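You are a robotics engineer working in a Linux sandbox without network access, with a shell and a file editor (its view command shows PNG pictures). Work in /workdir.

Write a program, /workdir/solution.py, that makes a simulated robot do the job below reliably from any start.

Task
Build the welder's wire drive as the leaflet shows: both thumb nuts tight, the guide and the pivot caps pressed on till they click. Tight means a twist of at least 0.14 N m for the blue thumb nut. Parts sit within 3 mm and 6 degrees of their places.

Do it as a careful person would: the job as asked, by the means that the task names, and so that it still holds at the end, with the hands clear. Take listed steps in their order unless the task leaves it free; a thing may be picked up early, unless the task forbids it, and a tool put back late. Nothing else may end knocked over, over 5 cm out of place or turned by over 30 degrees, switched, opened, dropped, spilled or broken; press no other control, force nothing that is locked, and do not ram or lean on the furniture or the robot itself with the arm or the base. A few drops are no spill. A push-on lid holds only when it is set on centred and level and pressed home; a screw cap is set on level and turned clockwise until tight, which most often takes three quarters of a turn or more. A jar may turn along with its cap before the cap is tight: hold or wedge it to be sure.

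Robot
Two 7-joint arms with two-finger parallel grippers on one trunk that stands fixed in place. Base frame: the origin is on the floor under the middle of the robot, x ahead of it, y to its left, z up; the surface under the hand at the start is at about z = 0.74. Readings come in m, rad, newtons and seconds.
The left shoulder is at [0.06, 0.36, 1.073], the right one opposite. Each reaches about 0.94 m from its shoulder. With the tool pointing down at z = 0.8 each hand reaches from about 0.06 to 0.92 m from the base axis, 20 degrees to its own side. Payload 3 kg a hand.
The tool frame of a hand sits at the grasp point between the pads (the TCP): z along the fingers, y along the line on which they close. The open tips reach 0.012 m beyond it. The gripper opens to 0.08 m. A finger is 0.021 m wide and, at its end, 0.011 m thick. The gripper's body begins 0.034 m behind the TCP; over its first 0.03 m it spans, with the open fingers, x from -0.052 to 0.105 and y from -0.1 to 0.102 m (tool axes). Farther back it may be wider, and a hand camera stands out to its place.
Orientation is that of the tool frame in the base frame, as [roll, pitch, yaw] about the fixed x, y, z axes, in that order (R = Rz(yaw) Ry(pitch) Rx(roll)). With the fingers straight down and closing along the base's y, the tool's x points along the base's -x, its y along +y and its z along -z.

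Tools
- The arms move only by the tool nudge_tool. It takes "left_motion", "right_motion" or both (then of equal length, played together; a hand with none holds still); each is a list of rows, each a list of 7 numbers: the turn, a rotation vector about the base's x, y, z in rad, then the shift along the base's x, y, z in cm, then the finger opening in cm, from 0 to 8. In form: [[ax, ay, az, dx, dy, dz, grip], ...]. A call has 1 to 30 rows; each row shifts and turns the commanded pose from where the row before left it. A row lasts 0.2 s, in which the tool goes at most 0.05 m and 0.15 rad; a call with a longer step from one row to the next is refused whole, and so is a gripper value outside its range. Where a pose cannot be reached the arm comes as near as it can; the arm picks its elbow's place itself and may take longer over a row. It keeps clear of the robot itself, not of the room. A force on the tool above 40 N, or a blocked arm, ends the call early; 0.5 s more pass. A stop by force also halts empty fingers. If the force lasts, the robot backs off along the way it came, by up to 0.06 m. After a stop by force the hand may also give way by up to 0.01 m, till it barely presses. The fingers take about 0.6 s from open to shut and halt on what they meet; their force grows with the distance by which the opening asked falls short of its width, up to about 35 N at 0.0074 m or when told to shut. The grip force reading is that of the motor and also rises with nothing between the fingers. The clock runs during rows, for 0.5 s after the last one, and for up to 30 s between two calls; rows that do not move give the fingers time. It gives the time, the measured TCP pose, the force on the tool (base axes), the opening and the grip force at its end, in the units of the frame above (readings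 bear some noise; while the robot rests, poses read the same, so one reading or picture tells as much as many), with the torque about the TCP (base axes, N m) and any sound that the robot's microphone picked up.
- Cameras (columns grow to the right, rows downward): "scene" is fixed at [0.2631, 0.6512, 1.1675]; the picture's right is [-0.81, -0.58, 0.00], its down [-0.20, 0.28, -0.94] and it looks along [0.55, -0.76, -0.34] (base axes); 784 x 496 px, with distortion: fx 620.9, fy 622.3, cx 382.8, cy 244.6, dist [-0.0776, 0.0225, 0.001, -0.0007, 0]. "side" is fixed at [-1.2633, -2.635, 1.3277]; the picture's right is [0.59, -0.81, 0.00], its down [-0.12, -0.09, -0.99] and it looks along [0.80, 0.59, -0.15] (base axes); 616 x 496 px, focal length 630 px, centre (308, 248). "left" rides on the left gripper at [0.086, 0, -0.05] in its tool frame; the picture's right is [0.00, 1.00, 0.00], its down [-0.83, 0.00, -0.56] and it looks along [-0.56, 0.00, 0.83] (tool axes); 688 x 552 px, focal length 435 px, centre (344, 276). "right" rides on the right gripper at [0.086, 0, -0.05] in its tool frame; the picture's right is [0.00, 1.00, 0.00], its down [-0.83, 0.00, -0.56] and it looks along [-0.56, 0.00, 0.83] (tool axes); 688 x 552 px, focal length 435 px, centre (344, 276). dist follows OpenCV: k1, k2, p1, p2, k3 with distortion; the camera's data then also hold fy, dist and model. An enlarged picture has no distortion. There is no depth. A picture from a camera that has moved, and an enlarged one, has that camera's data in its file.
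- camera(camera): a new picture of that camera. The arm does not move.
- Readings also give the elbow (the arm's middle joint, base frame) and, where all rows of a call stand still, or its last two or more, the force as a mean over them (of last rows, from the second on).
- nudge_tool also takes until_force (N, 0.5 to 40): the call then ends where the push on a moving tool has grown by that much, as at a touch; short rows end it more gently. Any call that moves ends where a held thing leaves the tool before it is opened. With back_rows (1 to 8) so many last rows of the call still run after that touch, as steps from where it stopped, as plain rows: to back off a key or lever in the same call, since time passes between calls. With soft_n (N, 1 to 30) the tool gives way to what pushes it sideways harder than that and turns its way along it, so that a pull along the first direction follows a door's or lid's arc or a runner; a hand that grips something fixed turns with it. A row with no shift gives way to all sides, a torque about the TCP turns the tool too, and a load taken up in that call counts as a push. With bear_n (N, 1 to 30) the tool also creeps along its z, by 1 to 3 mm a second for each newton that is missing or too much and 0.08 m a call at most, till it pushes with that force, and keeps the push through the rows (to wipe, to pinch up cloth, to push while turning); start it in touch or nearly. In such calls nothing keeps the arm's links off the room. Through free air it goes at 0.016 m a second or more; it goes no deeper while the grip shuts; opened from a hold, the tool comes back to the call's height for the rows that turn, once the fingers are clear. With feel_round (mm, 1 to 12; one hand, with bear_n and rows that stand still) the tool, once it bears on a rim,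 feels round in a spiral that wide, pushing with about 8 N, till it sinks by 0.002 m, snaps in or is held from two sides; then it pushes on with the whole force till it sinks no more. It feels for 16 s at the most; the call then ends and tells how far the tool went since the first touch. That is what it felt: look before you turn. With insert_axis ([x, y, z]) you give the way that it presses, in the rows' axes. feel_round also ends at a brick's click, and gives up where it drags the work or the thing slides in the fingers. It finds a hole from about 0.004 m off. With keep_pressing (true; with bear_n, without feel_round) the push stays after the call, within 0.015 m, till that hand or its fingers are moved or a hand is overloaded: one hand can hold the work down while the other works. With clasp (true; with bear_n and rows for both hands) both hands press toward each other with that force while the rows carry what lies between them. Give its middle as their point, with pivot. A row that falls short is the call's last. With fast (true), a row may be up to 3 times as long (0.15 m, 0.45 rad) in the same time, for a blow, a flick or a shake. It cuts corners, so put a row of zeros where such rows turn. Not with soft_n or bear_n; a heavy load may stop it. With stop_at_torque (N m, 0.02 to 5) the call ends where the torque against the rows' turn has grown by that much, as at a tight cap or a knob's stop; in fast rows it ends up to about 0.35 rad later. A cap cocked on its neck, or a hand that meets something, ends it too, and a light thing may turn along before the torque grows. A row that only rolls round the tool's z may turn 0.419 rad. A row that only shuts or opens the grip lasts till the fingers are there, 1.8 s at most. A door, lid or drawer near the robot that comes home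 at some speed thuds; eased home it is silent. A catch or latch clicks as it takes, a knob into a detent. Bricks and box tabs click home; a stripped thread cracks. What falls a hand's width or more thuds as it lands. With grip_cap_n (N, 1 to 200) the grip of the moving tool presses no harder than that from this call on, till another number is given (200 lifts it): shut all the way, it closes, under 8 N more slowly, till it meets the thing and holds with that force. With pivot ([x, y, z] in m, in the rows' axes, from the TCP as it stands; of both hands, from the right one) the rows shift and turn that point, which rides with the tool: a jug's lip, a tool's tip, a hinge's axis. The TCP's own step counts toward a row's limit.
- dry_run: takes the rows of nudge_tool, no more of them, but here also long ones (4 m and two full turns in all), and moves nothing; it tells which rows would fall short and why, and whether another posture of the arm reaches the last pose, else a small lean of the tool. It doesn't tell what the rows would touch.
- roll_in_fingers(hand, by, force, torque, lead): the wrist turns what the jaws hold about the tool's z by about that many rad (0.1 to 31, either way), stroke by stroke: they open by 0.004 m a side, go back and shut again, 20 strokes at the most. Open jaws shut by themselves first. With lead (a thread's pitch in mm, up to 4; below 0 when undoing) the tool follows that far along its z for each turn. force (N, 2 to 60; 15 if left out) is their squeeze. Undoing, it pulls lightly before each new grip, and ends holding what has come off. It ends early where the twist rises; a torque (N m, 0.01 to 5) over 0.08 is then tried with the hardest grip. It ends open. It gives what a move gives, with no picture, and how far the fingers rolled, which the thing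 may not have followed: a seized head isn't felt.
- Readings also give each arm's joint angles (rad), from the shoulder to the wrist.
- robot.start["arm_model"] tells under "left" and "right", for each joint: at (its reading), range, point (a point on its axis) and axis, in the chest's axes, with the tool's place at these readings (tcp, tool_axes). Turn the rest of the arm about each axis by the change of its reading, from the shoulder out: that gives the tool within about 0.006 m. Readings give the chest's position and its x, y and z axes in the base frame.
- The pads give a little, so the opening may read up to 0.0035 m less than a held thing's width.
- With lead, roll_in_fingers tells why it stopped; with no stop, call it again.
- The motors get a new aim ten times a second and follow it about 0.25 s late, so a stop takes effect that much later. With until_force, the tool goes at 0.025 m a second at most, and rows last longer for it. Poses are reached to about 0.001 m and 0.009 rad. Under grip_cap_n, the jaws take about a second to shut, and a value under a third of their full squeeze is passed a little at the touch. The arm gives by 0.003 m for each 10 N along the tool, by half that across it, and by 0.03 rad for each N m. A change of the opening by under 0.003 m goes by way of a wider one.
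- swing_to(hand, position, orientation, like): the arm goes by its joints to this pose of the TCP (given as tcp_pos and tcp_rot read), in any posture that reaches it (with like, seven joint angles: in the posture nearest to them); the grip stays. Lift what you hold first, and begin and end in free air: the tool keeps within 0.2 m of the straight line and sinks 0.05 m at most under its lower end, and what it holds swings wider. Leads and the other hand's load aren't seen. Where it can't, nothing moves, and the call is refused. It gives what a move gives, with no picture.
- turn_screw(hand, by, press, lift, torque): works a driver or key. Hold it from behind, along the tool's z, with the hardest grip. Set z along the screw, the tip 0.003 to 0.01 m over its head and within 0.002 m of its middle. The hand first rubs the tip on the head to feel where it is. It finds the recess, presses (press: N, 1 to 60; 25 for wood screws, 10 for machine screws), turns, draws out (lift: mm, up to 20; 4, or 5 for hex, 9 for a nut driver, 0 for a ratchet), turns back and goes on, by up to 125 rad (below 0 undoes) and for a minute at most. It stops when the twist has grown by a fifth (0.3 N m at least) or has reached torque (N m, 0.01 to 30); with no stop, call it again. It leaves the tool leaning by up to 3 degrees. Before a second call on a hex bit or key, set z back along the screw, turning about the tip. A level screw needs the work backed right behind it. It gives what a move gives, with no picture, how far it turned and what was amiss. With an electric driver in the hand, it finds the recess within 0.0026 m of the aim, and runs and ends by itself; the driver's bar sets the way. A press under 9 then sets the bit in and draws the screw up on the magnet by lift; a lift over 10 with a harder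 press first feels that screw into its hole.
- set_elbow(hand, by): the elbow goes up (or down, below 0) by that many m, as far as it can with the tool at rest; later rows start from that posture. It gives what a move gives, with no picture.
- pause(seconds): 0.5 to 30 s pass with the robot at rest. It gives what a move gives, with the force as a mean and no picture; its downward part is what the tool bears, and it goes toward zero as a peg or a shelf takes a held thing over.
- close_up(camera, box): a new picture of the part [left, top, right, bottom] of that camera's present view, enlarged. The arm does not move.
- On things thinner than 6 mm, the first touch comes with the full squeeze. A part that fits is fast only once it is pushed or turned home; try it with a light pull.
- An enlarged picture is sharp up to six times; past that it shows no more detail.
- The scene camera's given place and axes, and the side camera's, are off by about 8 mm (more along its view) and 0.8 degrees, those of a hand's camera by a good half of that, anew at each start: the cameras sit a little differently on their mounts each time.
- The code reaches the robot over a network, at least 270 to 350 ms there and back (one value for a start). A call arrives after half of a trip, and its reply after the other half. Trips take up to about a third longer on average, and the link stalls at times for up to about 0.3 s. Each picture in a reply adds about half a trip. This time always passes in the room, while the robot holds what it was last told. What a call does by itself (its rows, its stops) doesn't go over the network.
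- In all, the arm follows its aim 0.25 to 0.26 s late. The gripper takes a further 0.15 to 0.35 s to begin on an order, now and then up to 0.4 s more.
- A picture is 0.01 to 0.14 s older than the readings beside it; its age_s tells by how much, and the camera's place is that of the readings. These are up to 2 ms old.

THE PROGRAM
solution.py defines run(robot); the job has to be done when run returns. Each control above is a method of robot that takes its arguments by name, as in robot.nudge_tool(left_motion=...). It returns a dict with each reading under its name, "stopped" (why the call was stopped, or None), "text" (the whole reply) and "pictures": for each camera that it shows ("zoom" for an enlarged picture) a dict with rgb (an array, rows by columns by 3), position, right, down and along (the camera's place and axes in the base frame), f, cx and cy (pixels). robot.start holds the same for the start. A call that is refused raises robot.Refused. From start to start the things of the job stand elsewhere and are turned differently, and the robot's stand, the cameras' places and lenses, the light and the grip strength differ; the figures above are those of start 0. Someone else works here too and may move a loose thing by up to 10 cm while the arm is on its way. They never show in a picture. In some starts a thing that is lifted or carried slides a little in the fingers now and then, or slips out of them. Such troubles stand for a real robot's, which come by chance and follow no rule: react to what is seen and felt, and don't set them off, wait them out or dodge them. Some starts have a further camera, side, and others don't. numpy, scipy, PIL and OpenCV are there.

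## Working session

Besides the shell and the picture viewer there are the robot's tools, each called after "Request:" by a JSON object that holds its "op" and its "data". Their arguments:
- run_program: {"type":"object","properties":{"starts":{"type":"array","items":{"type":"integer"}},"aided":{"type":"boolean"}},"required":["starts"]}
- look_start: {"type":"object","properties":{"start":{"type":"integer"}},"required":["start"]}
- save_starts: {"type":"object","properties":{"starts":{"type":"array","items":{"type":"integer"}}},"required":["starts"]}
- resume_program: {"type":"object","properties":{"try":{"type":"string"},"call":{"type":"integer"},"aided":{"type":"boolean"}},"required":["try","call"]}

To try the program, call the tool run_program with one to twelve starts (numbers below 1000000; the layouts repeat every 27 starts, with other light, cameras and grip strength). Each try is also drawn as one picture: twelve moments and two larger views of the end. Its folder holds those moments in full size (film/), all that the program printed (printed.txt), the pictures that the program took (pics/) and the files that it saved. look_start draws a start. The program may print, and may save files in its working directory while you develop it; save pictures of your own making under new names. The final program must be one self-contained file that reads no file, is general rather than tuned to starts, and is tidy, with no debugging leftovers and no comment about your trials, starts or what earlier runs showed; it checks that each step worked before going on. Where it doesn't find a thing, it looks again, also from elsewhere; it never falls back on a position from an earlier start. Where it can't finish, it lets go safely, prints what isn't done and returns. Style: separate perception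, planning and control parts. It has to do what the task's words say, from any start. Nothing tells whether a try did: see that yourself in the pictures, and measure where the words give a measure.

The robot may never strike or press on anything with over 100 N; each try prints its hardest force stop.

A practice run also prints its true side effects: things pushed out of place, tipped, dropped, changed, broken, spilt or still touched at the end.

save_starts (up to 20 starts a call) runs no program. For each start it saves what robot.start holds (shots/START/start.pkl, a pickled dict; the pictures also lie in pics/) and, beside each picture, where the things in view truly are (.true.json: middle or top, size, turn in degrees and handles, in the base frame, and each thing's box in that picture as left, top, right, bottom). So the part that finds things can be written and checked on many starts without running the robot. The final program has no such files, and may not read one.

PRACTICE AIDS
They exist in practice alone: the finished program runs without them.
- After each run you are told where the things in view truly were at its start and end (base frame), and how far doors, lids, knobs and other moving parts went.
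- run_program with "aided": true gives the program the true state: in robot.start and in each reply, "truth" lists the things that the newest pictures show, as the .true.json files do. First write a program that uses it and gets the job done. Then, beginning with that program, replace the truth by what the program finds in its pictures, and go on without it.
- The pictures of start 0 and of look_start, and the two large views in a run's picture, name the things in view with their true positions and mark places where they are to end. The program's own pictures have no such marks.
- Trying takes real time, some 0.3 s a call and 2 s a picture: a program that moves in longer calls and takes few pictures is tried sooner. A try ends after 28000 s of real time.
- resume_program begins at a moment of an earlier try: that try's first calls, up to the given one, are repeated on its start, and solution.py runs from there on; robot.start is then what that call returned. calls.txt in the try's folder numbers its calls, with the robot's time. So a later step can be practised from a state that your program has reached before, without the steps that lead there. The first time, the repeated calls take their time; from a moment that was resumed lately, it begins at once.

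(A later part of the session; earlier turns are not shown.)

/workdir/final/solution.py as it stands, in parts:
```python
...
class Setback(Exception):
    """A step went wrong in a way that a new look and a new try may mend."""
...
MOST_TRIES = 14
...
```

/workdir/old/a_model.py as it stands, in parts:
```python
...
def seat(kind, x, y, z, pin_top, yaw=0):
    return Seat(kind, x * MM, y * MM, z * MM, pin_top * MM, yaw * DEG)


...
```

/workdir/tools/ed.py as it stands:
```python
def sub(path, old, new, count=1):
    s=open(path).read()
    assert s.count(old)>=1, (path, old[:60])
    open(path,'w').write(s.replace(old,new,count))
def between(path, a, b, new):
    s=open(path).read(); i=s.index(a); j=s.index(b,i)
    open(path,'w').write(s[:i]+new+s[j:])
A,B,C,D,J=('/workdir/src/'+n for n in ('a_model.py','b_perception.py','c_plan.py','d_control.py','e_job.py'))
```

```bash
cd /workdir && sed -n 1480,1960p final/solution.py
```

```text
                view = self.view_of(self.builder, plate.pos, *place)
                seen, screws = find_plate(view, z, [], 12 * MM)
                if seen and norm(seen.pos - plate.pos) > 25 * MM:
                    plate, sightings = seen, []
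                sightings += [(view.picture, screws)] * bool(seen)
            if len(sightings) >= 4:
                mount, plate, residual = calibrate_on_plate(sightings, plate)
                if residual < 0.6:
                    self.builder.mount, self.bench = mount, Bench(plate)
                    return
        raise Setback("the drive plate wasn't found")

    def survey_board(self):
        """Finds the board with its parts, and calibrates the helper's camera on them."""
        z, bench = self.bench.table_z + BOARD_HEIGHT, self.bench
        for view in self.first_views((self.helper.side, self.builder.side)):
            board, _ = find_board(view, z)
            for _ in range(3 if board else 0):
                view = self.view_of(self.helper, board.pos, *BOARD_VIEWS[0])
                bench.board, whole = find_board(view, z)
                board = bench.board or board
                if whole:
                    parts = find_parts(view, grid_round(board.pos, 0.17, 1.2 * MM), bench.unfitted())
                    views = [view] + [self.view_of(self.helper, board.pos, *place) for place in BOARD_VIEWS[1:]]
                    mount, residual = calibrate_on_parts([view.picture for view in views], parts)
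                    if residual < 0.8:
                        self.helper.mount = mount
                        for view in views[::3]:
                            self.take_stock(View(view.picture, mount), untouched=True)
                        return
        raise Setback("the parts board wasn't found")

    def take_stock(self, view, untouched=False):
        """Brings the list of loose parts up to date with what this picture shows. A part that turns
        up off the board, or may have fallen over, is looked at from close by."""
        bench = self.bench
        board, whole = find_board(view, bench.board.pos[2])
        if whole and (untouched or norm(board.pos - bench.board.pos) > 15 * MM):
            bench.board = board
        places = bench.on_surface(grid_round(bench.corners().mean(axis=0), 0.38, 1.2 * MM))
        distance = np.minimum(*(norm(places[:, :2] - shoulder[:2]) for shoulder in SHOULDER.values()))
        places = places[(distance < FARTHEST_PART) & (places[:, 0] < bench.far_edge + 50 * MM)]
        fitted = [Part(seat.kind, seat.on(bench.plate)) for seat in bench.fitted]
        seen = find_parts(view, places, bench.unfitted(), fitted)
        unseen = [known for known in bench.loose if not any(known.is_at(part) for part in seen)]
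        for part in seen:
            may_lie = not untouched and any(kind.standing is part.kind for kind in FALLEN)
            if not bench.knows(part) and (may_lie or abs(part.pose.pos[2] - bench.board.pos[2]) > MM):
                part = self.examine(part)
            if part:
                bench.enter(part, unseen)
        fallen = [kind for kind in FALLEN if kind.standing in bench.missing() and not untouched]
        for part in find_parts(view, places[view.clear_of_fingers(places)], fallen, fitted + bench.loose):
            if part.kind.standing in bench.missing() and (part := self.examine(part)):
                bench.enter(part, [])

    def examine(self, part):
        """The part as it shows from close by and from three sides, or None if it is none."""
        middle, views = part.pose.place(part.kind.middle), []
        hand = self.hands_nearest(middle)[0]
        for turn, lean in EXAMINING_VIEWS:
            self.go(hand, viewpoint(hand.side, middle, 0.2, turn * DEG, lean * DEG))
            views.append(hand.zoom_on(part.kind, part.pose, 28 * MM))
        return identify(views, [kind for kind in LOOKS if kind.standing is part.kind.standing], middle)

    def search_parts(self):
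        """Looks for the missing parts: first where a hand was last at work, then all over the table."""
        bench, hand = self.bench, self.at_work
        spot = bench.on_surface(hand.pos)
        views = chain((self.view_of(hand, spot, 0.27, turn, 0) for turn in (0, 80)),
                      (self.view_of(self.helper, bench.board.pos, 0.38, *place[1:]) for place in BOARD_VIEWS[:2]),
                      (self.view_of(self.builder, bench.plate.pos, 0.32, *place[1:]) for place in PLATE_VIEWS[:4]),
                      self.views_round([self.builder.side]), self.views_round([self.helper.side]))
        for view in views:
            self.take_stock(view)
            if not bench.missing():
                return

    def measure_plate(self, view):
        """Takes the plate's pose from its screws in this picture; tells whether that could be done."""
        bench = self.bench
        plate, screws = find_plate(view, bench.plate.pos[2], bench.fitted, 1.5 * MM, bench.plate)
        if not plate or (plate_shift(plate, bench.plate) > 6 * MM and len(screws) < 3):
            return False
        bench.plate = plate
        return True

    def follow_plate(self):
        """Measures the plate again from where the builder is, or else from elsewhere."""
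        hand, middle = self.builder, self.bench.plate.pos
        views = chain([hand.look()], (self.view_of(hand, middle, far + 0.04, *place) for far, *place in PLATE_VIEWS),
                      self.views_round([hand.side]))
        if not any(self.measure_plate(view) for view in views):
            raise Setback("the drive plate isn't where it was")

    def look_for(self, hand, part, strictness):
        """The part's pose as the hand over it sees it; a setback if it has moved."""
        kind, known = part.kind, part.pose
        seen = locate(hand.zoom_on(kind, known, 16 * MM), kind, lookalikes(kind, known), 12 * MM, strictness=strictness)
        if seen and norm(seen.pos - known.pos) < 4 * MM and abs(seen.yaw - known.yaw) < 6 * DEG:
            return seen
        self.bench.loose.remove(part)
        if seen and self.bench.is_on_pin(part):
            self.bench.loose.append(Part(kind, seen))
        raise Setback(f"the {kind.name} isn't where it was")

    # ---- taking and setting down

    def take(self, plan):
        """Grips a part as planned, after a look from above and another from close by."""
        hand, part, grip = self.hands[plan.side], plan.part, plan.grip
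        self.go(hand, plan.pick, grip.opening)
        seen = self.look_for(hand, part, 0.9)
        goal = grip_pose(seen, grip, plan.pick.yaw + seen.yaw - part.pose.yaw, plan.pick.lean)
        part.pose = seen
        self.bench.failed_picks.append(goal)
        if hand.lower(goal.raised(GUIDE.height + 10 * MM - grip.tips), force=5, slow=0):
            self.bench.loose.remove(part)
            raise Setback(f"the hand met something over the {part.kind.name}")
        if not part.kind.fall:
            self.look_for(hand, part, 0.5)
        self.bench.loose.remove(part)
        if hand.lower(goal, force=5, slow=0) and hand.pos[2] > goal.pos[2] + 3 * MM:
            raise Setback(f"the fingers met something beside the {part.kind.name}")
        hand.set_opening(0.0)
        if not hand.holds(grip):
            hand.set_opening(grip.opening)
            raise Setback(f"the {part.kind.name} wasn't gripped well")
        self.bench.failed_picks.pop()
        view = hand.zoom_on(part.kind, seen, 10 * MM)
        hand.hold, hand.last_seen, hand.last_sound = Hold.of(part, grip, hand.pose), (view, hand.pose), None

    def check_hold(self, hand):
        """Looks at the held part again, and allows for how far it has slid in the fingers."""
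        hold = hand.hold
        if not hand.holds(hold.grip):
            raise Setback(f"the {hold.kind.name} has left the fingers")
        view = hand.zoom_on(hold.kind, hold.part_at(hand.pose), 10 * MM)
        sunk, pitch, match = slide_in_hand(hold, *hand.last_seen, view)
        if abs(sunk) > 0.6 * MM:
            hold.within, hand.last_seen = hold.within.raised(-sunk), (view, hand.pose)
        if match < 0.25 or abs(pitch) > 5 * DEG:
            raise Setback(f"the {hold.kind.name} has turned in the fingers")

    def carry(self, hand, goal):
        """Brings the held part over the place where the hand is to set it down."""
        path = plan_carry(hand.side, self.bench, hand.hold, hand.pose, goal)
        hand.go_along([(path[0], 15 * MM)] + [(pose, 25 * MM) for pose in path[1:]])

    def let_go(self, hand):
        hand.ease_off()
        hand.set_opening(replace(hand.hold.grip, askew=0.0).opening)
        hand.hold = None
        hand.travel(hand.pose.at_least(self.travel_z), self.travel_z)

    def set_down(self, hand, goal):
        """Lowers the held part till it stands, and lets go of it."""
        hold = hand.hold
        hand.lower(goal.raised(-3 * MM), force=3, slow=12 * MM)
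        part = Part(hold.kind, hold.part_at(hand.pose))
        if not self.bench.is_on_pin(part):
            part.pose.pos = self.bench.on_surface(part.pose.pos)
        self.bench.loose.append(part)
        self.let_go(hand)

    def stage(self, plan):
        """Sets a part down where the builder can take it better."""
        hand = self.hands[plan.side]
        self.take(plan)
        self.carry(hand, hand.hold.tool_at(plan.target, plan.place.yaw))
        self.check_hold(hand)
        self.set_down(hand, hand.hold.tool_at(plan.target, plan.place.yaw))

    def tip_up(self, plan):
        """Tips a fallen part back toward its foot and lets go of it; the next look shows how it stands."""
        hand, over = self.hands[plan.side], plan.place.raised(TIPPING_ROOM)
        self.take(plan)
        self.carry(hand, replace(over, lean=plan.pick.lean))
        hand.go_along([(replace(over, lean=plan.pick.lean), 15 * MM), (over, 15 * MM)])
        hand.lower(plan.place.raised(-5 * MM), force=2.5, slow=15 * MM)
        self.let_go(hand)

    def empty_hands(self):
        """Puts what a hand still holds back where it was taken from."""
        for hand in self.hands.values():
            if hand.hold and hand.opening > 6 * MM:
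                rise = passing_height(self.bench, hand.hold, hand.pose) - hand.pos[2]
                if rise > 5 * MM and hand.lift(rise, force=10):
                    self.bench.loose.append(Part(hand.hold.kind, hand.hold.part_at(hand.pose)))
                    self.let_go(hand)
                else:
                    self.carry(hand, hand.hold.taken_at)
                    self.set_down(hand, hand.hold.taken_at)
            hand.hold = None

    # ---- fitting

    def height(self, seat):
        """How far the held part is over its seat."""
        return self.builder.hold.part_at(self.builder.pose).pos[2] - seat.on(self.bench.plate).pos[2]

    def draw_plate_near(self):
        """Draws the plate by a shaft toward the builder, if some seat is beyond its reach."""
        hand, bench = self.builder, self.bench
        if plan := plan_pull(hand.side, bench):
            self.go(hand, plan[0], SHAFT_GRIP.opening)
            self.follow_plate()
        if plan := plan_pull(hand.side, bench):
            pose, shift = plan
            self.go(hand, pose, SHAFT_GRIP.opening)
            if not hand.lower(pose, force=5, slow=0):
                hand.set_opening(0.0)
                if hand.holds(SHAFT_GRIP):
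                    hand.follow([(pose.shifted(shift), 3 * MM)], until_force=33)
                    bench.plate = Pose(bench.plate.pos + (hand.pos - pose.pos) * LEVEL, bench.plate.yaw)
                hand.set_opening(SHAFT_GRIP.opening)
            self.go(hand, hand.pose)
            self.follow_plate()

    def aim_at(self, seat, plan):
        """Brings the held part over its seat, as the plate shows from there; gives the hand's yaw."""
        hand, bench = self.builder, self.bench
        self.carry(hand, hand.hold.tool_at(plan.target, plan.place.yaw))
        view = hand.look()
        in_place = self.measure_plate(view) or is_plate_at(view, bench.plate, bench.fitted)
        if not in_place or norm(seat.on(bench.plate).pos - plan.target.pos) > 8 * MM:
            self.empty_hands()
            self.go(hand, viewpoint(hand.side, bench.plate.pos, 0.32, 0.0, 0.0))
            self.follow_plate()
            raise Setback("the drive plate has moved")
        self.check_hold(hand)
        return hand.hold.tool_at(seat.on(bench.plate), plan.place.yaw).yaw

    def fit(self, seat, plan):
        """Takes a part and fits it. One that sticks on its pin, or has slipped off over it, is let go and looked at."""
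        hand = self.builder
        self.take(plan)
        try:
            self.put_on(seat, self.aim_at(seat, plan))
            finished = True
        except Setback:
            if not self.is_left_at(seat):
                raise
            finished = seat.kind not in FASTENED
        self.let_go(hand)
        self.follow_plate()
        self.check_seat(seat, finished)

    def put_on(self, seat, yaw):
        if seat.kind is NUT:
            self.screw_on(seat, yaw)
        elif seat.kind in SNAPPING:
            self.slide_on(seat, yaw, seat.pin_length - 2.5 * MM)
            self.snap_in(seat)
        else:
            self.slide_on(seat, yaw, SEATED)

    def is_left_at(self, seat):
        hand = self.builder
        if not hand.hold or norm((hand.hold.part_at(hand.pose).pos - seat.on(self.bench.plate).pos) * LEVEL) > 8 * MM:
            return False
        stuck = seat.kind not in FASTENED and self.height(seat) < seat.pin_length - ENGAGED
        return stuck or not hand.holds(hand.hold.grip)

    def seen_on_pin(self, seat):
        """The pose of a part on this seat's pin, as seen from one side after another; None if there is none."""
        hand, target, pose = self.builder, seat.on(self.bench.plate), None
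        for turn in (None, 80, -50):
            if turn:
                self.go(hand, viewpoint(hand.side, target.pos, 0.2, turn * DEG, 0.0))
            seen = find_on_pin(hand.zoom_on(seat.kind, target, 15 * MM), seat, self.bench.plate)
            pose = seen or pose
            if seen and is_seated(seen, target):
                break
        return pose

    def check_seat(self, seat, finished):
        """Sees that a part stays on its seat without the hand. One that is only halfway on counts as loose."""
        bench, pose = self.bench, self.seen_on_pin(seat)
        if pose is None:
            raise Setback(f"the {seat} isn't on its pin")
        if not (finished and is_seated(pose, seat.on(bench.plate))):
            bench.loose.append(Part(seat.kind, pose))
            raise Setback(f"the {seat} isn't down on its seat")
        bench.fitted.append(seat)

    def slide_on(self, seat, yaw, deep_enough):
        """Lowers the held part over its pin. It feels for the pin, or turns the part past what it rests on."""
        hand, kind, target, swing = self.builder, seat.kind, seat.on(self.bench.plate), 0.0

        def is_down():
            return self.height(seat) < deep_enough or hand.clicked

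        for attempt in range(8):
            goal = hand.hold.tool_at(replace(target, yaw=target.yaw + swing), yaw).raised(-3 * MM)
            hand.lower(goal, force=4, slow=seat.pin_length + 7 * MM)
            if not is_down() and self.height(seat) < seat.pin_length - ENGAGED:
                hand.work_down(goal, MESHING_SWING * (kind is PINION), force=9)
            if not hand.holds(hand.hold.grip) or (attempt in (1, 4) and not is_down()):
                self.check_hold(hand)
            height = self.height(seat)
            if is_down():
                return
            if kind is PINION and height < 13 * MM:
                yaw += MESHING_SWING * (-1) ** attempt
                hand.lift(8 * MM, force=15)
            elif kind is ARM and height < 14 * MM:
                on_stop_pin = height < 9.5 * MM
                swing = np.clip(swing + 3 * DEG * np.sign(seat.x) * (1 if on_stop_pin else -1), -6 * DEG, 6 * DEG)
                hand.lift(5 * MM, force=15)
            else:
                hand.play(STILL * 5, bear_n=10, feel_round=3 + attempt // 2, insert_axis=[0, 0, -1])
                if is_down():
                    return
                if self.height(seat) < height - 2 * MM:
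                    target.pos[:2] = hand.hold.part_at(hand.pose).pos[:2]
                else:
                    hand.lift(6 * MM, force=15)
        raise Setback(f"the {seat} won't go down")

    def snap_in(self, seat):
        """Presses the held part home and opens the fingers. If it pops off as they open, they grip it again."""
        hand = self.builder
        for _ in range(5):
            self.press_home(seat)
            hand.set_opening(hand.hold.grip.opening)
            if hand.last_sound != "pop":
                return
            hand.set_opening(0.0)
        raise Setback(f"the {seat} won't stay on")

    def press_home(self, seat):
        """Presses harder and harder till the part clicks; without a click it has to stand a light pull."""
        hand = self.builder
        for force in (16, 23, 30):
            if not hand.clicked:
                hand.follow([(hand.pose.raised(-self.height(seat) - 16 * MM), 1.6 * MM)], until_force=force)
        if not hand.clicked and not (self.height(seat) < SEATED and self.stands_a_pull()):
            raise Setback(f"the {seat} won't click")

    def stands_a_pull(self):
        hand = self.builder
        hand.last_sound = None
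        held_back = hand.follow([(hand.pose.raised(5 * MM), 0.3 * MM)], until_force=3)
        return held_back and hand.holds(hand.hold.grip) and hand.last_sound != "pop"

    def screw_on(self, seat, yaw):
        """Turns the held nut down its stud, stroke by stroke, and tightens it."""
        hand, axis = self.builder, seat.on(self.bench.plate)
        grip, lean, thread = hand.hold.grip, hand.hold.taken_at.lean, seat.pin_length
        hand.lower(hand.hold.tool_at(axis, yaw).raised(thread - 5 * MM), force=3, slow=10 * MM)
        high, low = turning_range(hand.side, axis, grip, lean, self.bench.obstacles())
        turned = 0.0
        while turned * THREAD_PITCH / (2 * np.pi) < 1.7 * thread:
            if not hand.holds(grip):
                raise Setback("the thumb nut has left the fingers")
            start = hand.pose
            stopped = hand.twist(low - start.yaw, THREAD_PITCH, stop_at_torque=0.15, bear_n=3)
            turned += max(start.yaw - hand.pose.yaw, 0.3)
            if stopped and self.tighten():
                if turned * THREAD_PITCH / (2 * np.pi) > 0.5 * thread:
                    return
                break
            strain = 0.15 * MM * np.array(hand.reading("contact_force"))
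            axis.pos[:2] += 0.6 * (hand.hold.part_at(hand.pose).pos + strain - axis.pos)[:2]
            nut = axis.raised(max(0.0, thread - turned * THREAD_PITCH / (2 * np.pi)))
            self.grip_anew(nut, high)
        self.unscrew(turned, high, low)
        raise Setback(f"the {seat} won't screw down")

    def grip_anew(self, nut, yaw):
        """Opens the fingers, swings the hand round the nut to this yaw and grips it again."""
        hand, hold = self.builder, self.builder.hold
        hand.set_opening(hold.grip.opening)
        goal = grip_pose(nut, hold.grip, yaw, hold.taken_at.lean)
        if abs(goal.lean) < 2 * DEG:
            hand.twist(yaw - hand.pose.yaw, 0.0)
        hand.follow([(goal, 5 * MM)])
        hand.set_opening(0.0)
        hold.within = Hold.of(Part(NUT, nut), hold.grip, hand.pose).within

    def tighten(self):
        """Twists the nut on in small steps; tells whether it comes to bear the full torque at rest."""
        hand, torques = self.builder, []
        for _ in range(30):
            hand.twist(-0.03, THREAD_PITCH, settle=2)
            torques.append(hand.reading("moment")[2])
            if sum(torques[-3:]) / 3 > NUT_TORQUE or torques[-1] > 1.35 * NUT_TORQUE:
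                return True
        return False

    def unscrew(self, angle, high, low):
        """Turns a nut that has jammed back off its stud."""
        hand = self.builder
        for _ in range(int(np.ceil(min(angle, 4 * np.pi) / (high - low))) + 1):
            self.grip_anew(hand.hold.part_at(hand.pose), low)
            hand.twist(high - low, THREAD_PITCH, stop_at_torque=0.5)

    # ---- the whole job

    def next_move(self, seat):
        """The next transfer for this seat. A part that has fallen over, or onto the plate, goes first."""
        bench = self.bench
        parts = [part for part in bench.loose if part.kind.standing is seat.kind]
        astray = [part for part in parts if part.kind.fall or part.pose.pos[2] > bench.plate.pos[2] - MM]
        return (plan_next_move(self.builder.side, bench, seat, astray)
                or plan_next_move(self.builder.side, bench, seat, parts))

    def build(self, seat):
        """Brings a part to its seat; after a setback it looks again and starts anew."""
        trouble = None
        for _ in range(MOST_TRIES):
            try:
                self.empty_hands()
                if self.bench.missing():
                    self.search_parts()
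                plan = self.next_move(seat)
                if plan is None:
                    break
                if plan.to_seat:
                    return self.fit(seat, plan)
                if plan.target:
                    self.stage(plan)
                else:
                    self.tip_up(plan)
            except Setback as setback:
                trouble = setback
        raise Setback(trouble or f"no hand can take a {seat.kind.name}")

    def mind_pop(self):
        """A part that was heard to pop off has to be fitted again."""
        hand, bench = self.builder, self.bench
        snapped = [seat for seat in bench.fitted if seat.kind in SNAPPING]
        if hand.popped_at is not None and snapped:
            seat = min(snapped, key=lambda seat: norm(seat.on(bench.plate).pos - hand.popped_at))
            bench.fitted.remove(seat)
            with suppress(Setback):
                if pose := self.seen_on_pin(seat):
                    bench.loose.append(Part(seat.kind, pose))
        hand.popped_at = None

    def build_all(self):
        for _ in range(len(SEATS) + 3):
            for seat in self.open_seats()[:1]:
                self.build(seat)
                self.mind_pop()

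    def open_seats(self):
        return [seat for seat in SEATS if not self.bench or seat not in self.bench.fitted]

    def stand_clear(self):
        """Sets down what is still held, and takes both hands back from the work."""
        with suppress(Setback):
            self.empty_hands()
        for hand in self.hands.values():
            with suppress(Setback):
                if hand.hold:
                    self.set_down(hand, hand.pose.raised(self.bench.table_z - hand.hold.part_at(hand.pose).pos[2]))
                hand.travel(park_pose(hand.side), self.travel_z)


def run(robot):
    job = Job(robot)
    try:
        job.survey_plate()
        job.survey_board()
        job.draw_plate_near()
        job.build_all()
    except Setback as setback:
        print("Stopped:", setback)
    finally:
        job.stand_clear()
        for seat in job.open_seats():
            print("Not done:", seat)
```

```bash
cd /workdir && ls runs/035_start348; grep -n -i "40\b\|force" runs/035_start348/calls.txt | head -20; echo; head -30 runs/035_start348/notes.txt; cat tools/e.sh
```

```text
calls.txt
film
film.png
notes.txt
pics
printed.txt
solution.py
40:40 97.0 s nudge_tool
140:140 318.3 s nudge_tool
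240:240 548.9 s nudge_tool
284:284 640.0 s nudge_tool
329:329 740.4 s nudge_tool
340:340 758.1 s nudge_tool

plate score 0.64 [0, 1, 2, 3]
play r t2.6 p[ 480.1 -411.4  982.5] y0 F[0.3, 0.4, -0.6] M[-0.02, 0.0, -0.04] o79.6 g0.0  {} [ 0.1 -1.4 -0.5]
play l t4.6 p[588.2 323.1 967.5] y-4 F[0.2, 0.2, 0.7] M[-0.01, 0.01, 0.02] o79.6 g0.0  {} [-0.64  1.95  0.34]
pic 1 left
plate score 0.63 [0, 1, 2, 3]
play l t8.6 p[651.  284.9 909.3] y76 F[-1.0, -0.6, 0.1] M[0.02, 0.02, 0.0] o79.6 g0.1  {} [-1.23  0.11  0.06]
pic 2 left
plate score 0.54 [0, 1, 2, 3]
play l t13.7 p[631.3 355.5 932.5] y-54 F[0.5, 0.4, -1.0] M[0.02, -0.03, 0.02] o79.6 g0.1  {} [-0.13 -0.11 -1.61]
pic 3 left
plate score 0.82 [0, 1, 2, 3]
play l t17.4 p[663.  321.3 902.9] y-119 F[1.0, 0.1, -0.2] M[0.01, -0.02, 0.01] o79.6 g0.0  {} [-0.04  0.05 -0.98]
pic 4 left
plate score 0.76 [0, 1, 2, 3]
play l t20.9 p[631.  318.7 967.7] y-184 F[0.1, 0.7, -1.0] M[-0.02, 0.0, -0.02] o79.6 g0.2  {} [ 0.26  0.58 -0.92]
pic 5 left
plate score 0.49 [0, 1, 2, 3]
play l t23.4 p[686.3 313.4 919.4] y-184 F[-0.1, -0.4, -0.2] M[0.02, 0.0, -0.01] o79.6 g0.2  {} [ 0.16 -0.59 -0.94]
pic 6 left
plate score 0.50 [0, 1, 2, 3]
calibrated [ 3.51 -2.88 -2.92] [-0.1   0.5   0.17] [657.79 323.84 785.87] -115.76 0.13
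play l t30.0 p[479.9 410.6 982.2] y0 F[0.2, -0.4, 0.0] M[-0.02, 0.02, 0.0] o79.6 g0.0  {} [-0.09  0.57 -0.77]
play r t33.2 p[ 668.3  -95.  1008.8] y23 F[-0.2, 0.4, -0.7] M[-0.01, 0.02, 0.0] o79.6 g0.0  {} [ 0.5  -0.68  1.33]
pic 7 right
play r t37.7 p[687.  -38.6 900.2] y-46 F[-0.2, 0.3, -0.2] M[0.0, 0.03, -0.01] o79.6 g0.0  {} [0.86 1.34 0.48]
pic 8 right
play r t43.5 p[ 730.4 -112.1  900.5] y108 F[0.8, -0.2, 0.3] M[0.01, -0.04, 0.0] o79.6 g0.1  {} [0.36 0.11 0.85]
pic 9 right
play r t47.7 p[702.  -76.8 934.4] y199 F[-0.6, 0.2, -0.4] M[-0.01, 0.0, 0.01] o79.6 g0.1  {} [ 0.1  -0.75 -0.07]
pic 10 right
#!/bin/sh
# events only
for f in runs/$1_start*/notes.txt; do echo "== $f $(head -2 $(dirname $f)/printed.txt | tr '\n' ';' | cut -c1-120)"; awk '/^PLAN/{k=$2 " " substr($3,1,1) $12; pl=$0; sub(/.* at /,"",pl); if(d){print "     next: " k " " pl; d=0}} /^play.*held thing left/{match($0,/p\[[^]]*\]/); print "  DROP " k " " pl " stop " substr($0,RSTART,RLENGTH) " line " NR; d=1; next} /^SETBACK/&&!/held thing left/{print "  " k ": " $0 " line " NR; d=1} /heard: (pop|crack)/{print "  POP/CRACK line " NR} /^RIGHT/{print}' $f | tr -s ' ' | cut -c1-170; done
```

```bash
cd /workdir && grep -n "^play" runs/035_start348/notes.txt | grep -i -v "o[0-9.]* g[0-9.]*  {" | cut -c1-230 | head -40
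```

```text
151:play l t84.8 p[663.  354.2 823.8] y50 F[1.4, 2.7, -1.2] M[0.07, -0.02, -0.05] o46.7 g23.7 stopped in row 15 (left hand): the force on the tool changed by as much as was asked; the commanded pose now lies on the row's line, as 
153:play l t88.9 p[663.5 354.1 801.5] y50 F[-0.8, -0.3, 0.1] M[-0.02, 0.02, 0.01] o46.7 g23.8 stopped in row 16 (left hand): the force on the tool changed by as much as was asked; the commanded pose now lies on the row's line, as 
182:play l t117.0 p[638.2 300.4 827.3] y70 F[-0.8, -0.9, -0.6] M[-0.03, 0.01, -0.01] o47.0 g23.8 stopped in row 15 (left hand): the force on the tool changed by as much as was asked; the commanded pose now lies on the row's line, 
184:play l t118.8 p[637.1 299.9 826.1] y70 F[-0.3, 0.8, -2.1] M[-0.01, -0.02, -0.02] o47.0 g24.0 stopped in row 5 (left hand): the force on the tool changed by as much as was asked; the commanded pose now lies on the row's line, a
186:play l t138.5 p[635.7 299.9 798.8] y69 F[-1.5, -9.2, 10.7] M[-0.13, -0.12, 0.03] o47.0 g23.4 the left tool went since the first touch: [-0.0014, -0.0001, -0.0019] {'bear_n': 10, 'feel_round': 3, 'insert_axis': [0, 0, -1]} [ -1
215:play l t167.7 p[628.5 338.2 825.8] y60 F[0.0, -0.1, -0.7] M[-0.02, 0.0, -0.03] o16.8 g24.0 stopped in row 11 (left hand): the force on the tool changed by as much as was asked; the commanded pose now lies on the row's line, as
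217:play l t175.3 p[628.9 338.3 808.8] y60 F[-0.4, -1.7, -0.9] M[-0.02, 0.01, 0.01] o16.5 g24.2 the left tool went since the first touch: [0.0003, 0.0002, -0.0004] stopped in row 5 (left hand): it sank and bears again, or is held 
248:play l t206.1 p[666.9 318.7 825.3] y-116 F[-1.6, 0.4, -0.1] M[0.0, 0.03, -0.03] o14.2 g24.0 stopped in row 11 (left hand): the force on the tool changed by as much as was asked; the commanded pose now lies on the row's line, a
250:play l t209.1 p[666.5 319.7 817.9] y-116 F[-0.6, 0.6, -0.3] M[0.06, -0.01, 0.0] o14.2 g23.9 heard: snap stopped in row 11 (left hand): the force on the tool changed by as much as was asked; the commanded pose now lies on the r
280:play l t245.2 p[662.6 354.3 816.1] y60 F[0.0, -0.1, -1.3] M[-0.04, -0.01, 0.02] o34.8 g23.6 stopped in row 18 (left hand): the force on the tool changed by as much as was asked; the commanded pose now lies on the row's line, a
306:play r t271.9 p[ 638.9 -141.7  773.3] y20 F[0.0, 0.7, -0.4] M[-0.01, 0.01, -0.04] o34.6 g24.0 stopped in row 10 (right hand): the force on the tool changed by as much as was asked; the commanded pose now lies on the row's line
330:play l t306.0 p[635.6 299.  816.2] y60 F[-0.5, -0.8, -0.5] M[0.0, 0.02, -0.02] o35.0 g24.2 stopped in row 21 (left hand): the force on the tool changed by as much as was asked; the commanded pose now lies on the row's line, as
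358:play l t332.8 p[662.7 353.4 842.4] y100 F[0.3, -0.2, -1.2] M[-0.01, 0.03, -0.01] o24.5 g24.2 stopped in row 8 (left hand): the force on the tool changed by as much as was asked; the commanded pose now lies on the row's line, a
397:play l t412.9 p[662.3 354.4 838.1] y-28 F[-0.4, -0.7, 0.1] M[0.0, -0.01, 0.04] o24.3 g24.3 stopped in row 10 (left hand): the torque grew by the amount asked; the commanded pose is now the measured one {'stop_at_torque': 0.15,
439:play r t452.5 p[ 639.5 -141.3  783.1] y210 F[0.2, -0.3, -0.1] M[-0.01, 0.04, 0.01] o24.6 g24.3 stopped in row 10 (right hand): the force on the tool changed by as much as was asked; the commanded pose now lies on the row's lin
463:play l t486.6 p[635.6 298.9 843.4] y90 F[0.6, -0.7, 0.0] M[0.0, -0.04, -0.04] o24.7 g24.2 stopped in row 9 (left hand): the force on the tool changed by as much as was asked; the commanded pose now lies on the row's line, as f
502:play l t565.6 p[635.6 299.4 838.4] y-39 F[0.1, 1.2, 0.1] M[-0.03, 0.05, -0.08] o24.6 g23.6 stopped in row 10 (left hand): the torque grew by the amount asked; the commanded pose is now the measured one {'stop_at_torque': 0.15,
540:play l t599.2 p[710.9 381.9 857.4] y-115 F[-0.2, -0.3, -0.6] M[-0.03, -0.03, 0.0] o19.2 g23.9 stopped in row 10 (left hand): the force on the tool changed by as much as was asked; the commanded pose now lies on the row's line,
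542:play l t608.4 p[710.2 381.1 825.7] y-115 F[-1.1, -0.4, 0.9] M[-0.01, -0.02, -0.01] o19.2 g23.7 the left tool went since the first touch: [-0.0004, -0.0006, -0.0004] stopped in row 5 (left hand): it sank and bears again, or is 
568:play r t638.7 p[ 629.  -141.1  785.8] y210 F[0.1, 0.5, 0.2] M[-0.02, 0.04, 0.0] o19.3 g24.1 stopped in row 10 (right hand): the force on the tool changed by as much as was asked; the commanded pose now lies on the row's line, 
592:play l t673.1 p[645.8 244.8 857.8] y-116 F[-0.3, 0.1, -0.1] M[-0.01, 0.06, 0.01] o19.1 g24.3 stopped in row 9 (left hand): the force on the tool changed by as much as was asked; the commanded pose now lies on the row's line, a
594:play l t676.4 p[644.9 245.  826.2] y-116 F[-0.4, 0.5, 0.6] M[0.01, 0.04, -0.03] o19.1 g23.8 the left tool went since the first touch: [-0.0004, 0.0, -0.0311] stops so far: 1, the hardest at 40 N stopped in row 5 (left hand): t
596:play l t677.8 p[644.9 245.  826.2] y-116 F[0.3, 0.9, 0.9] M[-0.01, -0.02, 0.0] o29.2 g0.1 stops so far: 1, the hardest at 40 N {} [0. 0. 0.]
597:play l t679.6 p[645.2 244.5 882.6] y-116 F[0.8, 0.2, 1.1] M[0.04, -0.02, 0.01] o29.2 g0.0 stops so far: 1, the hardest at 40 N {} [ 0.3  -0.5   0.71]
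605:play l t685.8 p[479.7 408.9 983.1] y0 F[0.5, 0.3, 0.0] M[0.02, 0.01, -0.02] o29.2 g0.0 stops so far: 1, the hardest at 40 N {} [-0.32 -1.1   0.07]
606:play r t689.2 p[ 772.3 -172.1  883. ] y20 F[-0.1, 0.5, -0.2] M[-0.03, 0.01, -0.01] o27.1 g0.1 stops so far: 1, the hardest at 40 N {} [ 0.86 -0.95  1.14]
609:play r t693.6 p[ 773.  -170.7  810. ] y20 F[0.0, -0.2, -0.6] M[0.01, -0.05, -0.02] o27.1 g0.3 stops so far: 1, the hardest at 40 N {'until_force': 5} [1.29 0.11 0.18]
612:play r t696.5 p[ 772.1 -170.6  776.7] y20 F[-0.3, 0.6, 0.1] M[0.03, -0.01, 0.0] o27.1 g0.0 stops so far: 1, the hardest at 40 N {'until_force': 5} [ 0.39  0.21 -0.12]
613:play r t697.9 p[ 772.2 -170.4  776.7] y20 F[0.8, -0.3, -0.6] M[-0.01, -0.01, -0.01] o16.9 g24.5 stops so far: 1, the hardest at 40 N {} [ 0.37  0.35 -0.09]
617:play r t701.4 p[ 626.9 -150.8  789.6] y20 F[-0.3, 0.7, -0.3] M[-0.01, -0.01, 0.0] o16.9 g23.6 stops so far: 1, the hardest at 40 N {} [ 0.46  2.19 -0.6 ]
620:play r t705.2 p[ 625.7 -153.   776.7] y20 F[0.3, 0.2, 0.1] M[0.01, -0.01, -0.01] o16.9 g24.1 stops so far: 1, the hardest at 40 N stopped in row 10 (right hand): the force on the tool changed by as much as was asked; the comma
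622:play r t706.6 p[ 625.7 -153.1  776.8] y20 F[-1.1, 0.3, -0.6] M[0.01, 0.01, -0.02] o26.8 g0.0 stops so far: 1, the hardest at 40 N {} [ 0.  -0.1  0.1]
623:play r t709.0 p[ 625.5 -153.   882. ] y20 F[0.6, -0.4, -0.8] M[0.02, -0.01, 0.04] o26.8 g0.1 stops so far: 1, the hardest at 40 N {} [-0.2   0.1   0.11]
625:play r t712.0 p[ 479.7 -411.1  982. ] y0 F[0.0, 0.1, -0.2] M[0.02, -0.02, -0.04] o26.8 g0.0 stops so far: 1, the hardest at 40 N {} [-0.28 -1.08 -1.03]
626:play l t716.4 p[ 623.  -153.7  881.6] y0 F[-0.2, -0.3, 0.1] M[-0.01, -0.01, 0.0] o27.2 g0.0 stops so far: 1, the hardest at 40 N {} [-1.65 -0.32 -0.29]
629:play l t720.9 p[ 622.3 -156.8  810.3] y0 F[-0.8, -0.4, -0.3] M[0.03, -0.01, -0.01] o27.2 g0.2 stops so far: 1, the hardest at 40 N {'until_force': 5} [-0.95 -1.69  0.46]
632:play l t723.8 p[ 622.2 -156.   777. ] y-0 F[-0.5, -0.1, -0.1] M[0.0, -0.04, 0.0] o27.2 g0.0 stops so far: 1, the hardest at 40 N {'until_force': 5} [-1.05 -0.89  0.09]
633:play l t725.1 p[ 622.2 -155.9  777.1] y-0 F[-0.4, -0.2, 0.0] M[0.03, -0.01, 0.03] o17.0 g23.9 stops so far: 1, the hardest at 40 N {} [-0.74 -0.52  0.16]
637:play l t732.5 p[711.1 380.7 864.1] y-0 F[-0.1, -0.4, 0.6] M[0.01, -0.01, 0.0] o16.9 g24.0 stops so far: 1, the hardest at 40 N {} [ 1.37 -0.1  -1.  ]
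638:play l t733.6 p[711.1 380.8 864. ] y-0 F[1.4, 0.0, -1.6] M[0.01, -0.01, -0.02] o16.9 g24.0 stops so far: 1, the hardest at 40 N {} [ 0.96  0.03 -0.8 ]
```

```bash
cd /workdir && sed -n 586,597p runs/035_start348/notes.txt | cut -c1-700; echo; grep -h "hardest at" runs/02[5-9]_*/notes.txt runs/03*/notes.txt -m1 | cut -c1-600
```

```text
pic 91 left
platescore 0.42
plate score 2 [1, 2]
plate [ 0.36 -0.16  0.  ] -0.01
pic 92 left
slide -0.25 0.00 0.72
play l t673.1 p[645.8 244.8 857.8] y-116 F[-0.3, 0.1, -0.1] M[-0.01, 0.06, 0.01] o19.1 g24.3 stopped in row 9 (left hand): the force on the tool changed by as much as was asked; the commanded pose now lies on the row's line, as far along as the tool got {'until_force': 4} [ 0.49 -0.26 34.57]
height 31.57 off [ 0.49 -0.26]
play l t676.4 p[644.9 245.  826.2] y-116 F[-0.4, 0.5, 0.6] M[0.01, 0.04, -0.03] o19.1 g23.8 the left tool went since the first touch: [-0.0004, 0.0, -0.0311] stops so far: 1, the hardest at 40 N stopped in row 5 (left hand): the force on the tool passed its limit at 40 N (the readings are from after the stop); the commanded pose is now the measured one {'bear_n': 10, 'feel_round': 3, 'insert_axis': [0, 0, -1]} [ -0.9   0.2 -31.6]
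height -0.03 off [-0.41 -0.06]
play l t677.8 p[644.9 245.  826.2] y-116 F[0.3, 0.9, 0.9] M[-0.01, -0.02, 0.0] o29.2 g0.1 stops so far: 1, the hardest at 40 N {} [0. 0. 0.]
play l t679.6 p[645.2 244.5 882.6] y-116 F[0.8, 0.2, 1.1] M[0.04, -0.02, 0.01] o29.2 g0.0 stops so far: 1, the hardest at 40 N {} [ 0.3  -0.5   0.71]

play r t728.5 p[756.4 -35.1 796.5] y79 F[0.2, 0.3, 2.2] M[0.02, -0.04, 0.0] o19.7 g0.1 stops so far: 1, the hardest at 40 N stopped in row 13 (right hand): the force on the tool passed its limit at 40 N (the readings are from after the stop); the commanded pose is now the measured one {} [127.8  -31.63   1.5 ]
play r t135.8 p[ 746.8 -161.8  792.4] y196 F[0.2, 0.4, -0.6] M[0.02, -0.01, 0.0] o4.6 g0.0 stops so far: 1, the hardest at 40 N stopped in row 9 (right hand): the force on the tool passed its limit at 40 N (the readings are from after the stop); the commanded pose is now the measured one {'bear_n': 6} [ 4.91  1.64 -3.1 ]
play l t273.4 p[638.2 276.2 844.6] y90 F[-2.3, -0.7, -2.4] M[-0.01, -0.09, -0.03] o24.4 g40.6 stops so far: 1, the hardest at 40 N stopped in row 8 (left hand): the force on the tool passed its limit at 40 N (the readings are from after the stop); the commanded pose is now the measured one {'until_force': 3} [-0.81 -0.64  5.57]
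play l t100.3 p[671.  274.1 798.2] y-90 F[0.8, -0.3, 0.5] M[-0.02, 0.03, -0.02] o59.3 g1.9 stops so far: 1, the hardest at 40 N stopped in row 1 (left hand): the force on the tool passed its limit at 40 N (the readings are from after the stop); the commanded pose is now the measured one {} [-0.15  0.3   1.2 ]
play l t676.4 p[644.9 245.  826.2] y-116 F[-0.4, 0.5, 0.6] M[0.01, 0.04, -0.03] o19.1 g23.8 the left tool went since the first touch: [-0.0004, 0.0, -0.0311] stops so far: 1, the hardest at 40 N stopped in row 5 (left hand): the force on the tool passed its limit at 40 N (the readings are from after the stop); the commanded pose is now the measured one {'bear_n': 10, 'feel_round': 3, 'insert_axis': [0, 0, -1]} [ -0.9   0.2 -31.6]
```

```bash
cd /workdir && grep -n "def build(self" -A26 src/e_job.py; grep -n "def run" -A16 src/e_job.py; cat tools/final.py; grep -c "" runs/035_start344/notes.txt; grep -n -i "pull\|draw" runs/035_start344/notes.txt runs/035_start346/notes.txt runs/035_start350/notes.txt | head; grep -h "until_force': 33" runs/035_start3{44,46,50}/notes.txt | cut -c1-200
```

```text
495:    def build(self, seat):
496-        """Brings a part to its seat; after a setback it looks again and starts anew."""
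497-        trouble = None
498-        for _ in range(MOST_TRIES):
499-            try:
500-                self.empty_hands()
501-                if self.bench.missing():
502-                    self.search_parts()
503-                plan = self.next_move(seat)
504-                note("PLAN", seat.kind, plan)
505-                if plan is None:
506-                    break
507-                if plan.to_seat:
508-                    return self.fit(seat, plan)
509-                if plan.target:
510-                    self.stage(plan)
511-                else:
512-                    self.tip_up(plan)
513-            except Setback as setback:
514-                note("SETBACK", setback)
515-                trouble = setback
516-        raise Setback(trouble or f"no hand can take a {seat.kind.name}")
517-
518-    def mind_pop(self):
519-        """A part that was heard to pop off has to be fitted again."""
520-        hand, bench = self.builder, self.bench
521-        snapped = [seat for seat in bench.fitted if seat.kind in SNAPPING]
550:def run(robot):
551-    job = Job(robot)
552-    try:
553-        job.survey_plate()
554-        job.survey_board()
555-        job.draw_plate_near()
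556-        job.build_all()
557-    except Setback as setback:
558-        print("Stopped:", setback)
559-    finally:
560-        job.stand_clear()
561-        for seat in job.open_seats():
562-            print("Not done:", seat)
"""src without the note lines -> final/solution.py, with a check for unused names."""
import ast, glob, os, re, collections
text = ''.join(open(f).read() for f in sorted(glob.glob('src/*.py')))
text = ''.join(l for l in text.splitlines(True) if not re.match(r'\s*note\(', l))
assert 'note(' not in text
os.makedirs('final', exist_ok=True); open('final/solution.py', 'w').write(text)
tree = ast.parse(text)
loads = collections.Counter()
for n in ast.walk(tree):
    if isinstance(n, ast.Name) and isinstance(n.ctx, ast.Load): loads[n.id] += 1
    if isinstance(n, ast.Attribute) and isinstance(n.ctx, ast.Load): loads[n.attr] += 1
defs = set()
for n in ast.walk(tree):
    if isinstance(n, (ast.FunctionDef, ast.ClassDef)): defs.add(n.name)
    if isinstance(n, ast.Name) and isinstance(n.ctx, ast.Store): defs.add(n.id)
    if isinstance(n, ast.Attribute) and isinstance(n.ctx, ast.Store): defs.add(n.attr)
    if isinstance(n, (ast.Import, ast.ImportFrom)): defs |= {a.asname or a.name for a in n.names}
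print('unused anywhere:', sorted(d for d in defs if not loads[d] and not d.startswith('_')))
for f in ast.walk(tree):
    if isinstance(f, ast.FunctionDef):
        st = {n.id for n in ast.walk(f) if isinstance(n, ast.Name) and isinstance(n.ctx, ast.Store)} | {a.arg for a in f.args.args}
        ld = {n.id for n in ast.walk(f) if isinstance(n, ast.Name) and isinstance(n.ctx, ast.Load)}
        if st - ld - {'_', 'self'}: print('unused in', f.name, st - ld - {'_', 'self'})
L = text.splitlines()
print(len(L), 'lines; over 120 columns:', [i + 1 for i, l in enumerate(L) if len(l) > 120])
810
runs/035_start344/notes.txt:140:PULL [742.79 204.38 807.59] 80.00 0.00 [-18.61   4.22  -0.  ]
runs/035_start346/notes.txt:137:PULL [797.64 258.12 806.88] -100.00 0.00 [-22.08   3.82  -0.  ]
runs/035_start350/notes.txt:137:PULL [802.18 177.3  806.87] 80.00 0.00 [-34.22   7.35  -0.  ]
play l t81.0 p[728.  207.3 807.3] y80 F[11.7, -2.3, -0.1] M[-0.01, 0.22, -0.01] o9.8 g44.3  {'until_force': 33} [ 3.79 -1.29 -0.32]
play l t79.5 p[778.1 261.6 806.5] y-100 F[12.2, -0.5, -0.4] M[0.03, 0.18, 0.0] o9.9 g36.9  {'until_force': 33} [ 2.53 -0.31 -0.43]
play l t77.6 p[769.9 183.3 805.3] y80 F[9.0, -4.2, -3.3] M[0.13, 0.04, -0.03] o9.7 g32.8  {'until_force': 33} [ 1.97 -1.32 -1.57]
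```

```bash
cd /workdir && cp -r src old/src_035 && python3 - <<'E'
import sys; sys.path.insert(0,'tools')
from ed import *
sub(J,'''        trouble = None
        for _ in range(MOST_TRIES):''','''        for _ in range(MOST_TRIES):''')
sub(J,'''                if plan is None:
                    break
                if plan.to_seat:''','''                if plan is None:
                    break
                if plan.to_seat:''')
sub(J,'''                trouble = setback
        raise Setback(trouble or f"no hand can take a {seat.kind.name}")''','''                print("Setback:", setback)
        raise Setback(f"no way was found to fit the {seat}")''')
E
python3 tools/final.py && cp final/solution.py solution.py && grep -n "def build(self" -A20 solution.py && grep -n -i "note\|debug\|start [0-9]\|trial\|open(\|pickle\|truth" solution.py; python3 -c "import solution; print('imports')"; rm -rf __pycache__; md5sum solution.py
```

```text
unused anywhere: ['run']
1952 lines; over 120 columns: []
1888:    def build(self, seat):
1889-        """Brings a part to its seat; after a setback it looks again and starts anew."""
1890-        for _ in range(MOST_TRIES):
1891-            try:
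1892-                self.empty_hands()
1893-                if self.bench.missing():
1894-                    self.search_parts()
1895-                plan = self.next_move(seat)
1896-                if plan is None:
1897-                    break
1898-                if plan.to_seat:
1899-                    return self.fit(seat, plan)
1900-                if plan.target:
1901-                    self.stage(plan)
1902-                else:
1903-                    self.tip_up(plan)
1904-            except Setback as setback:
1905-                print("Setback:", setback)
1906-        raise Setback(f"no way was found to fit the {seat}")
1907-
1908-    def mind_pop(self):
1286:        """Notes the last sound of a catch, and where the hand was when a part that it doesn't hold popped off."""
imports
396fe96c91473a694789ab81c9a9265e  solution.py
```

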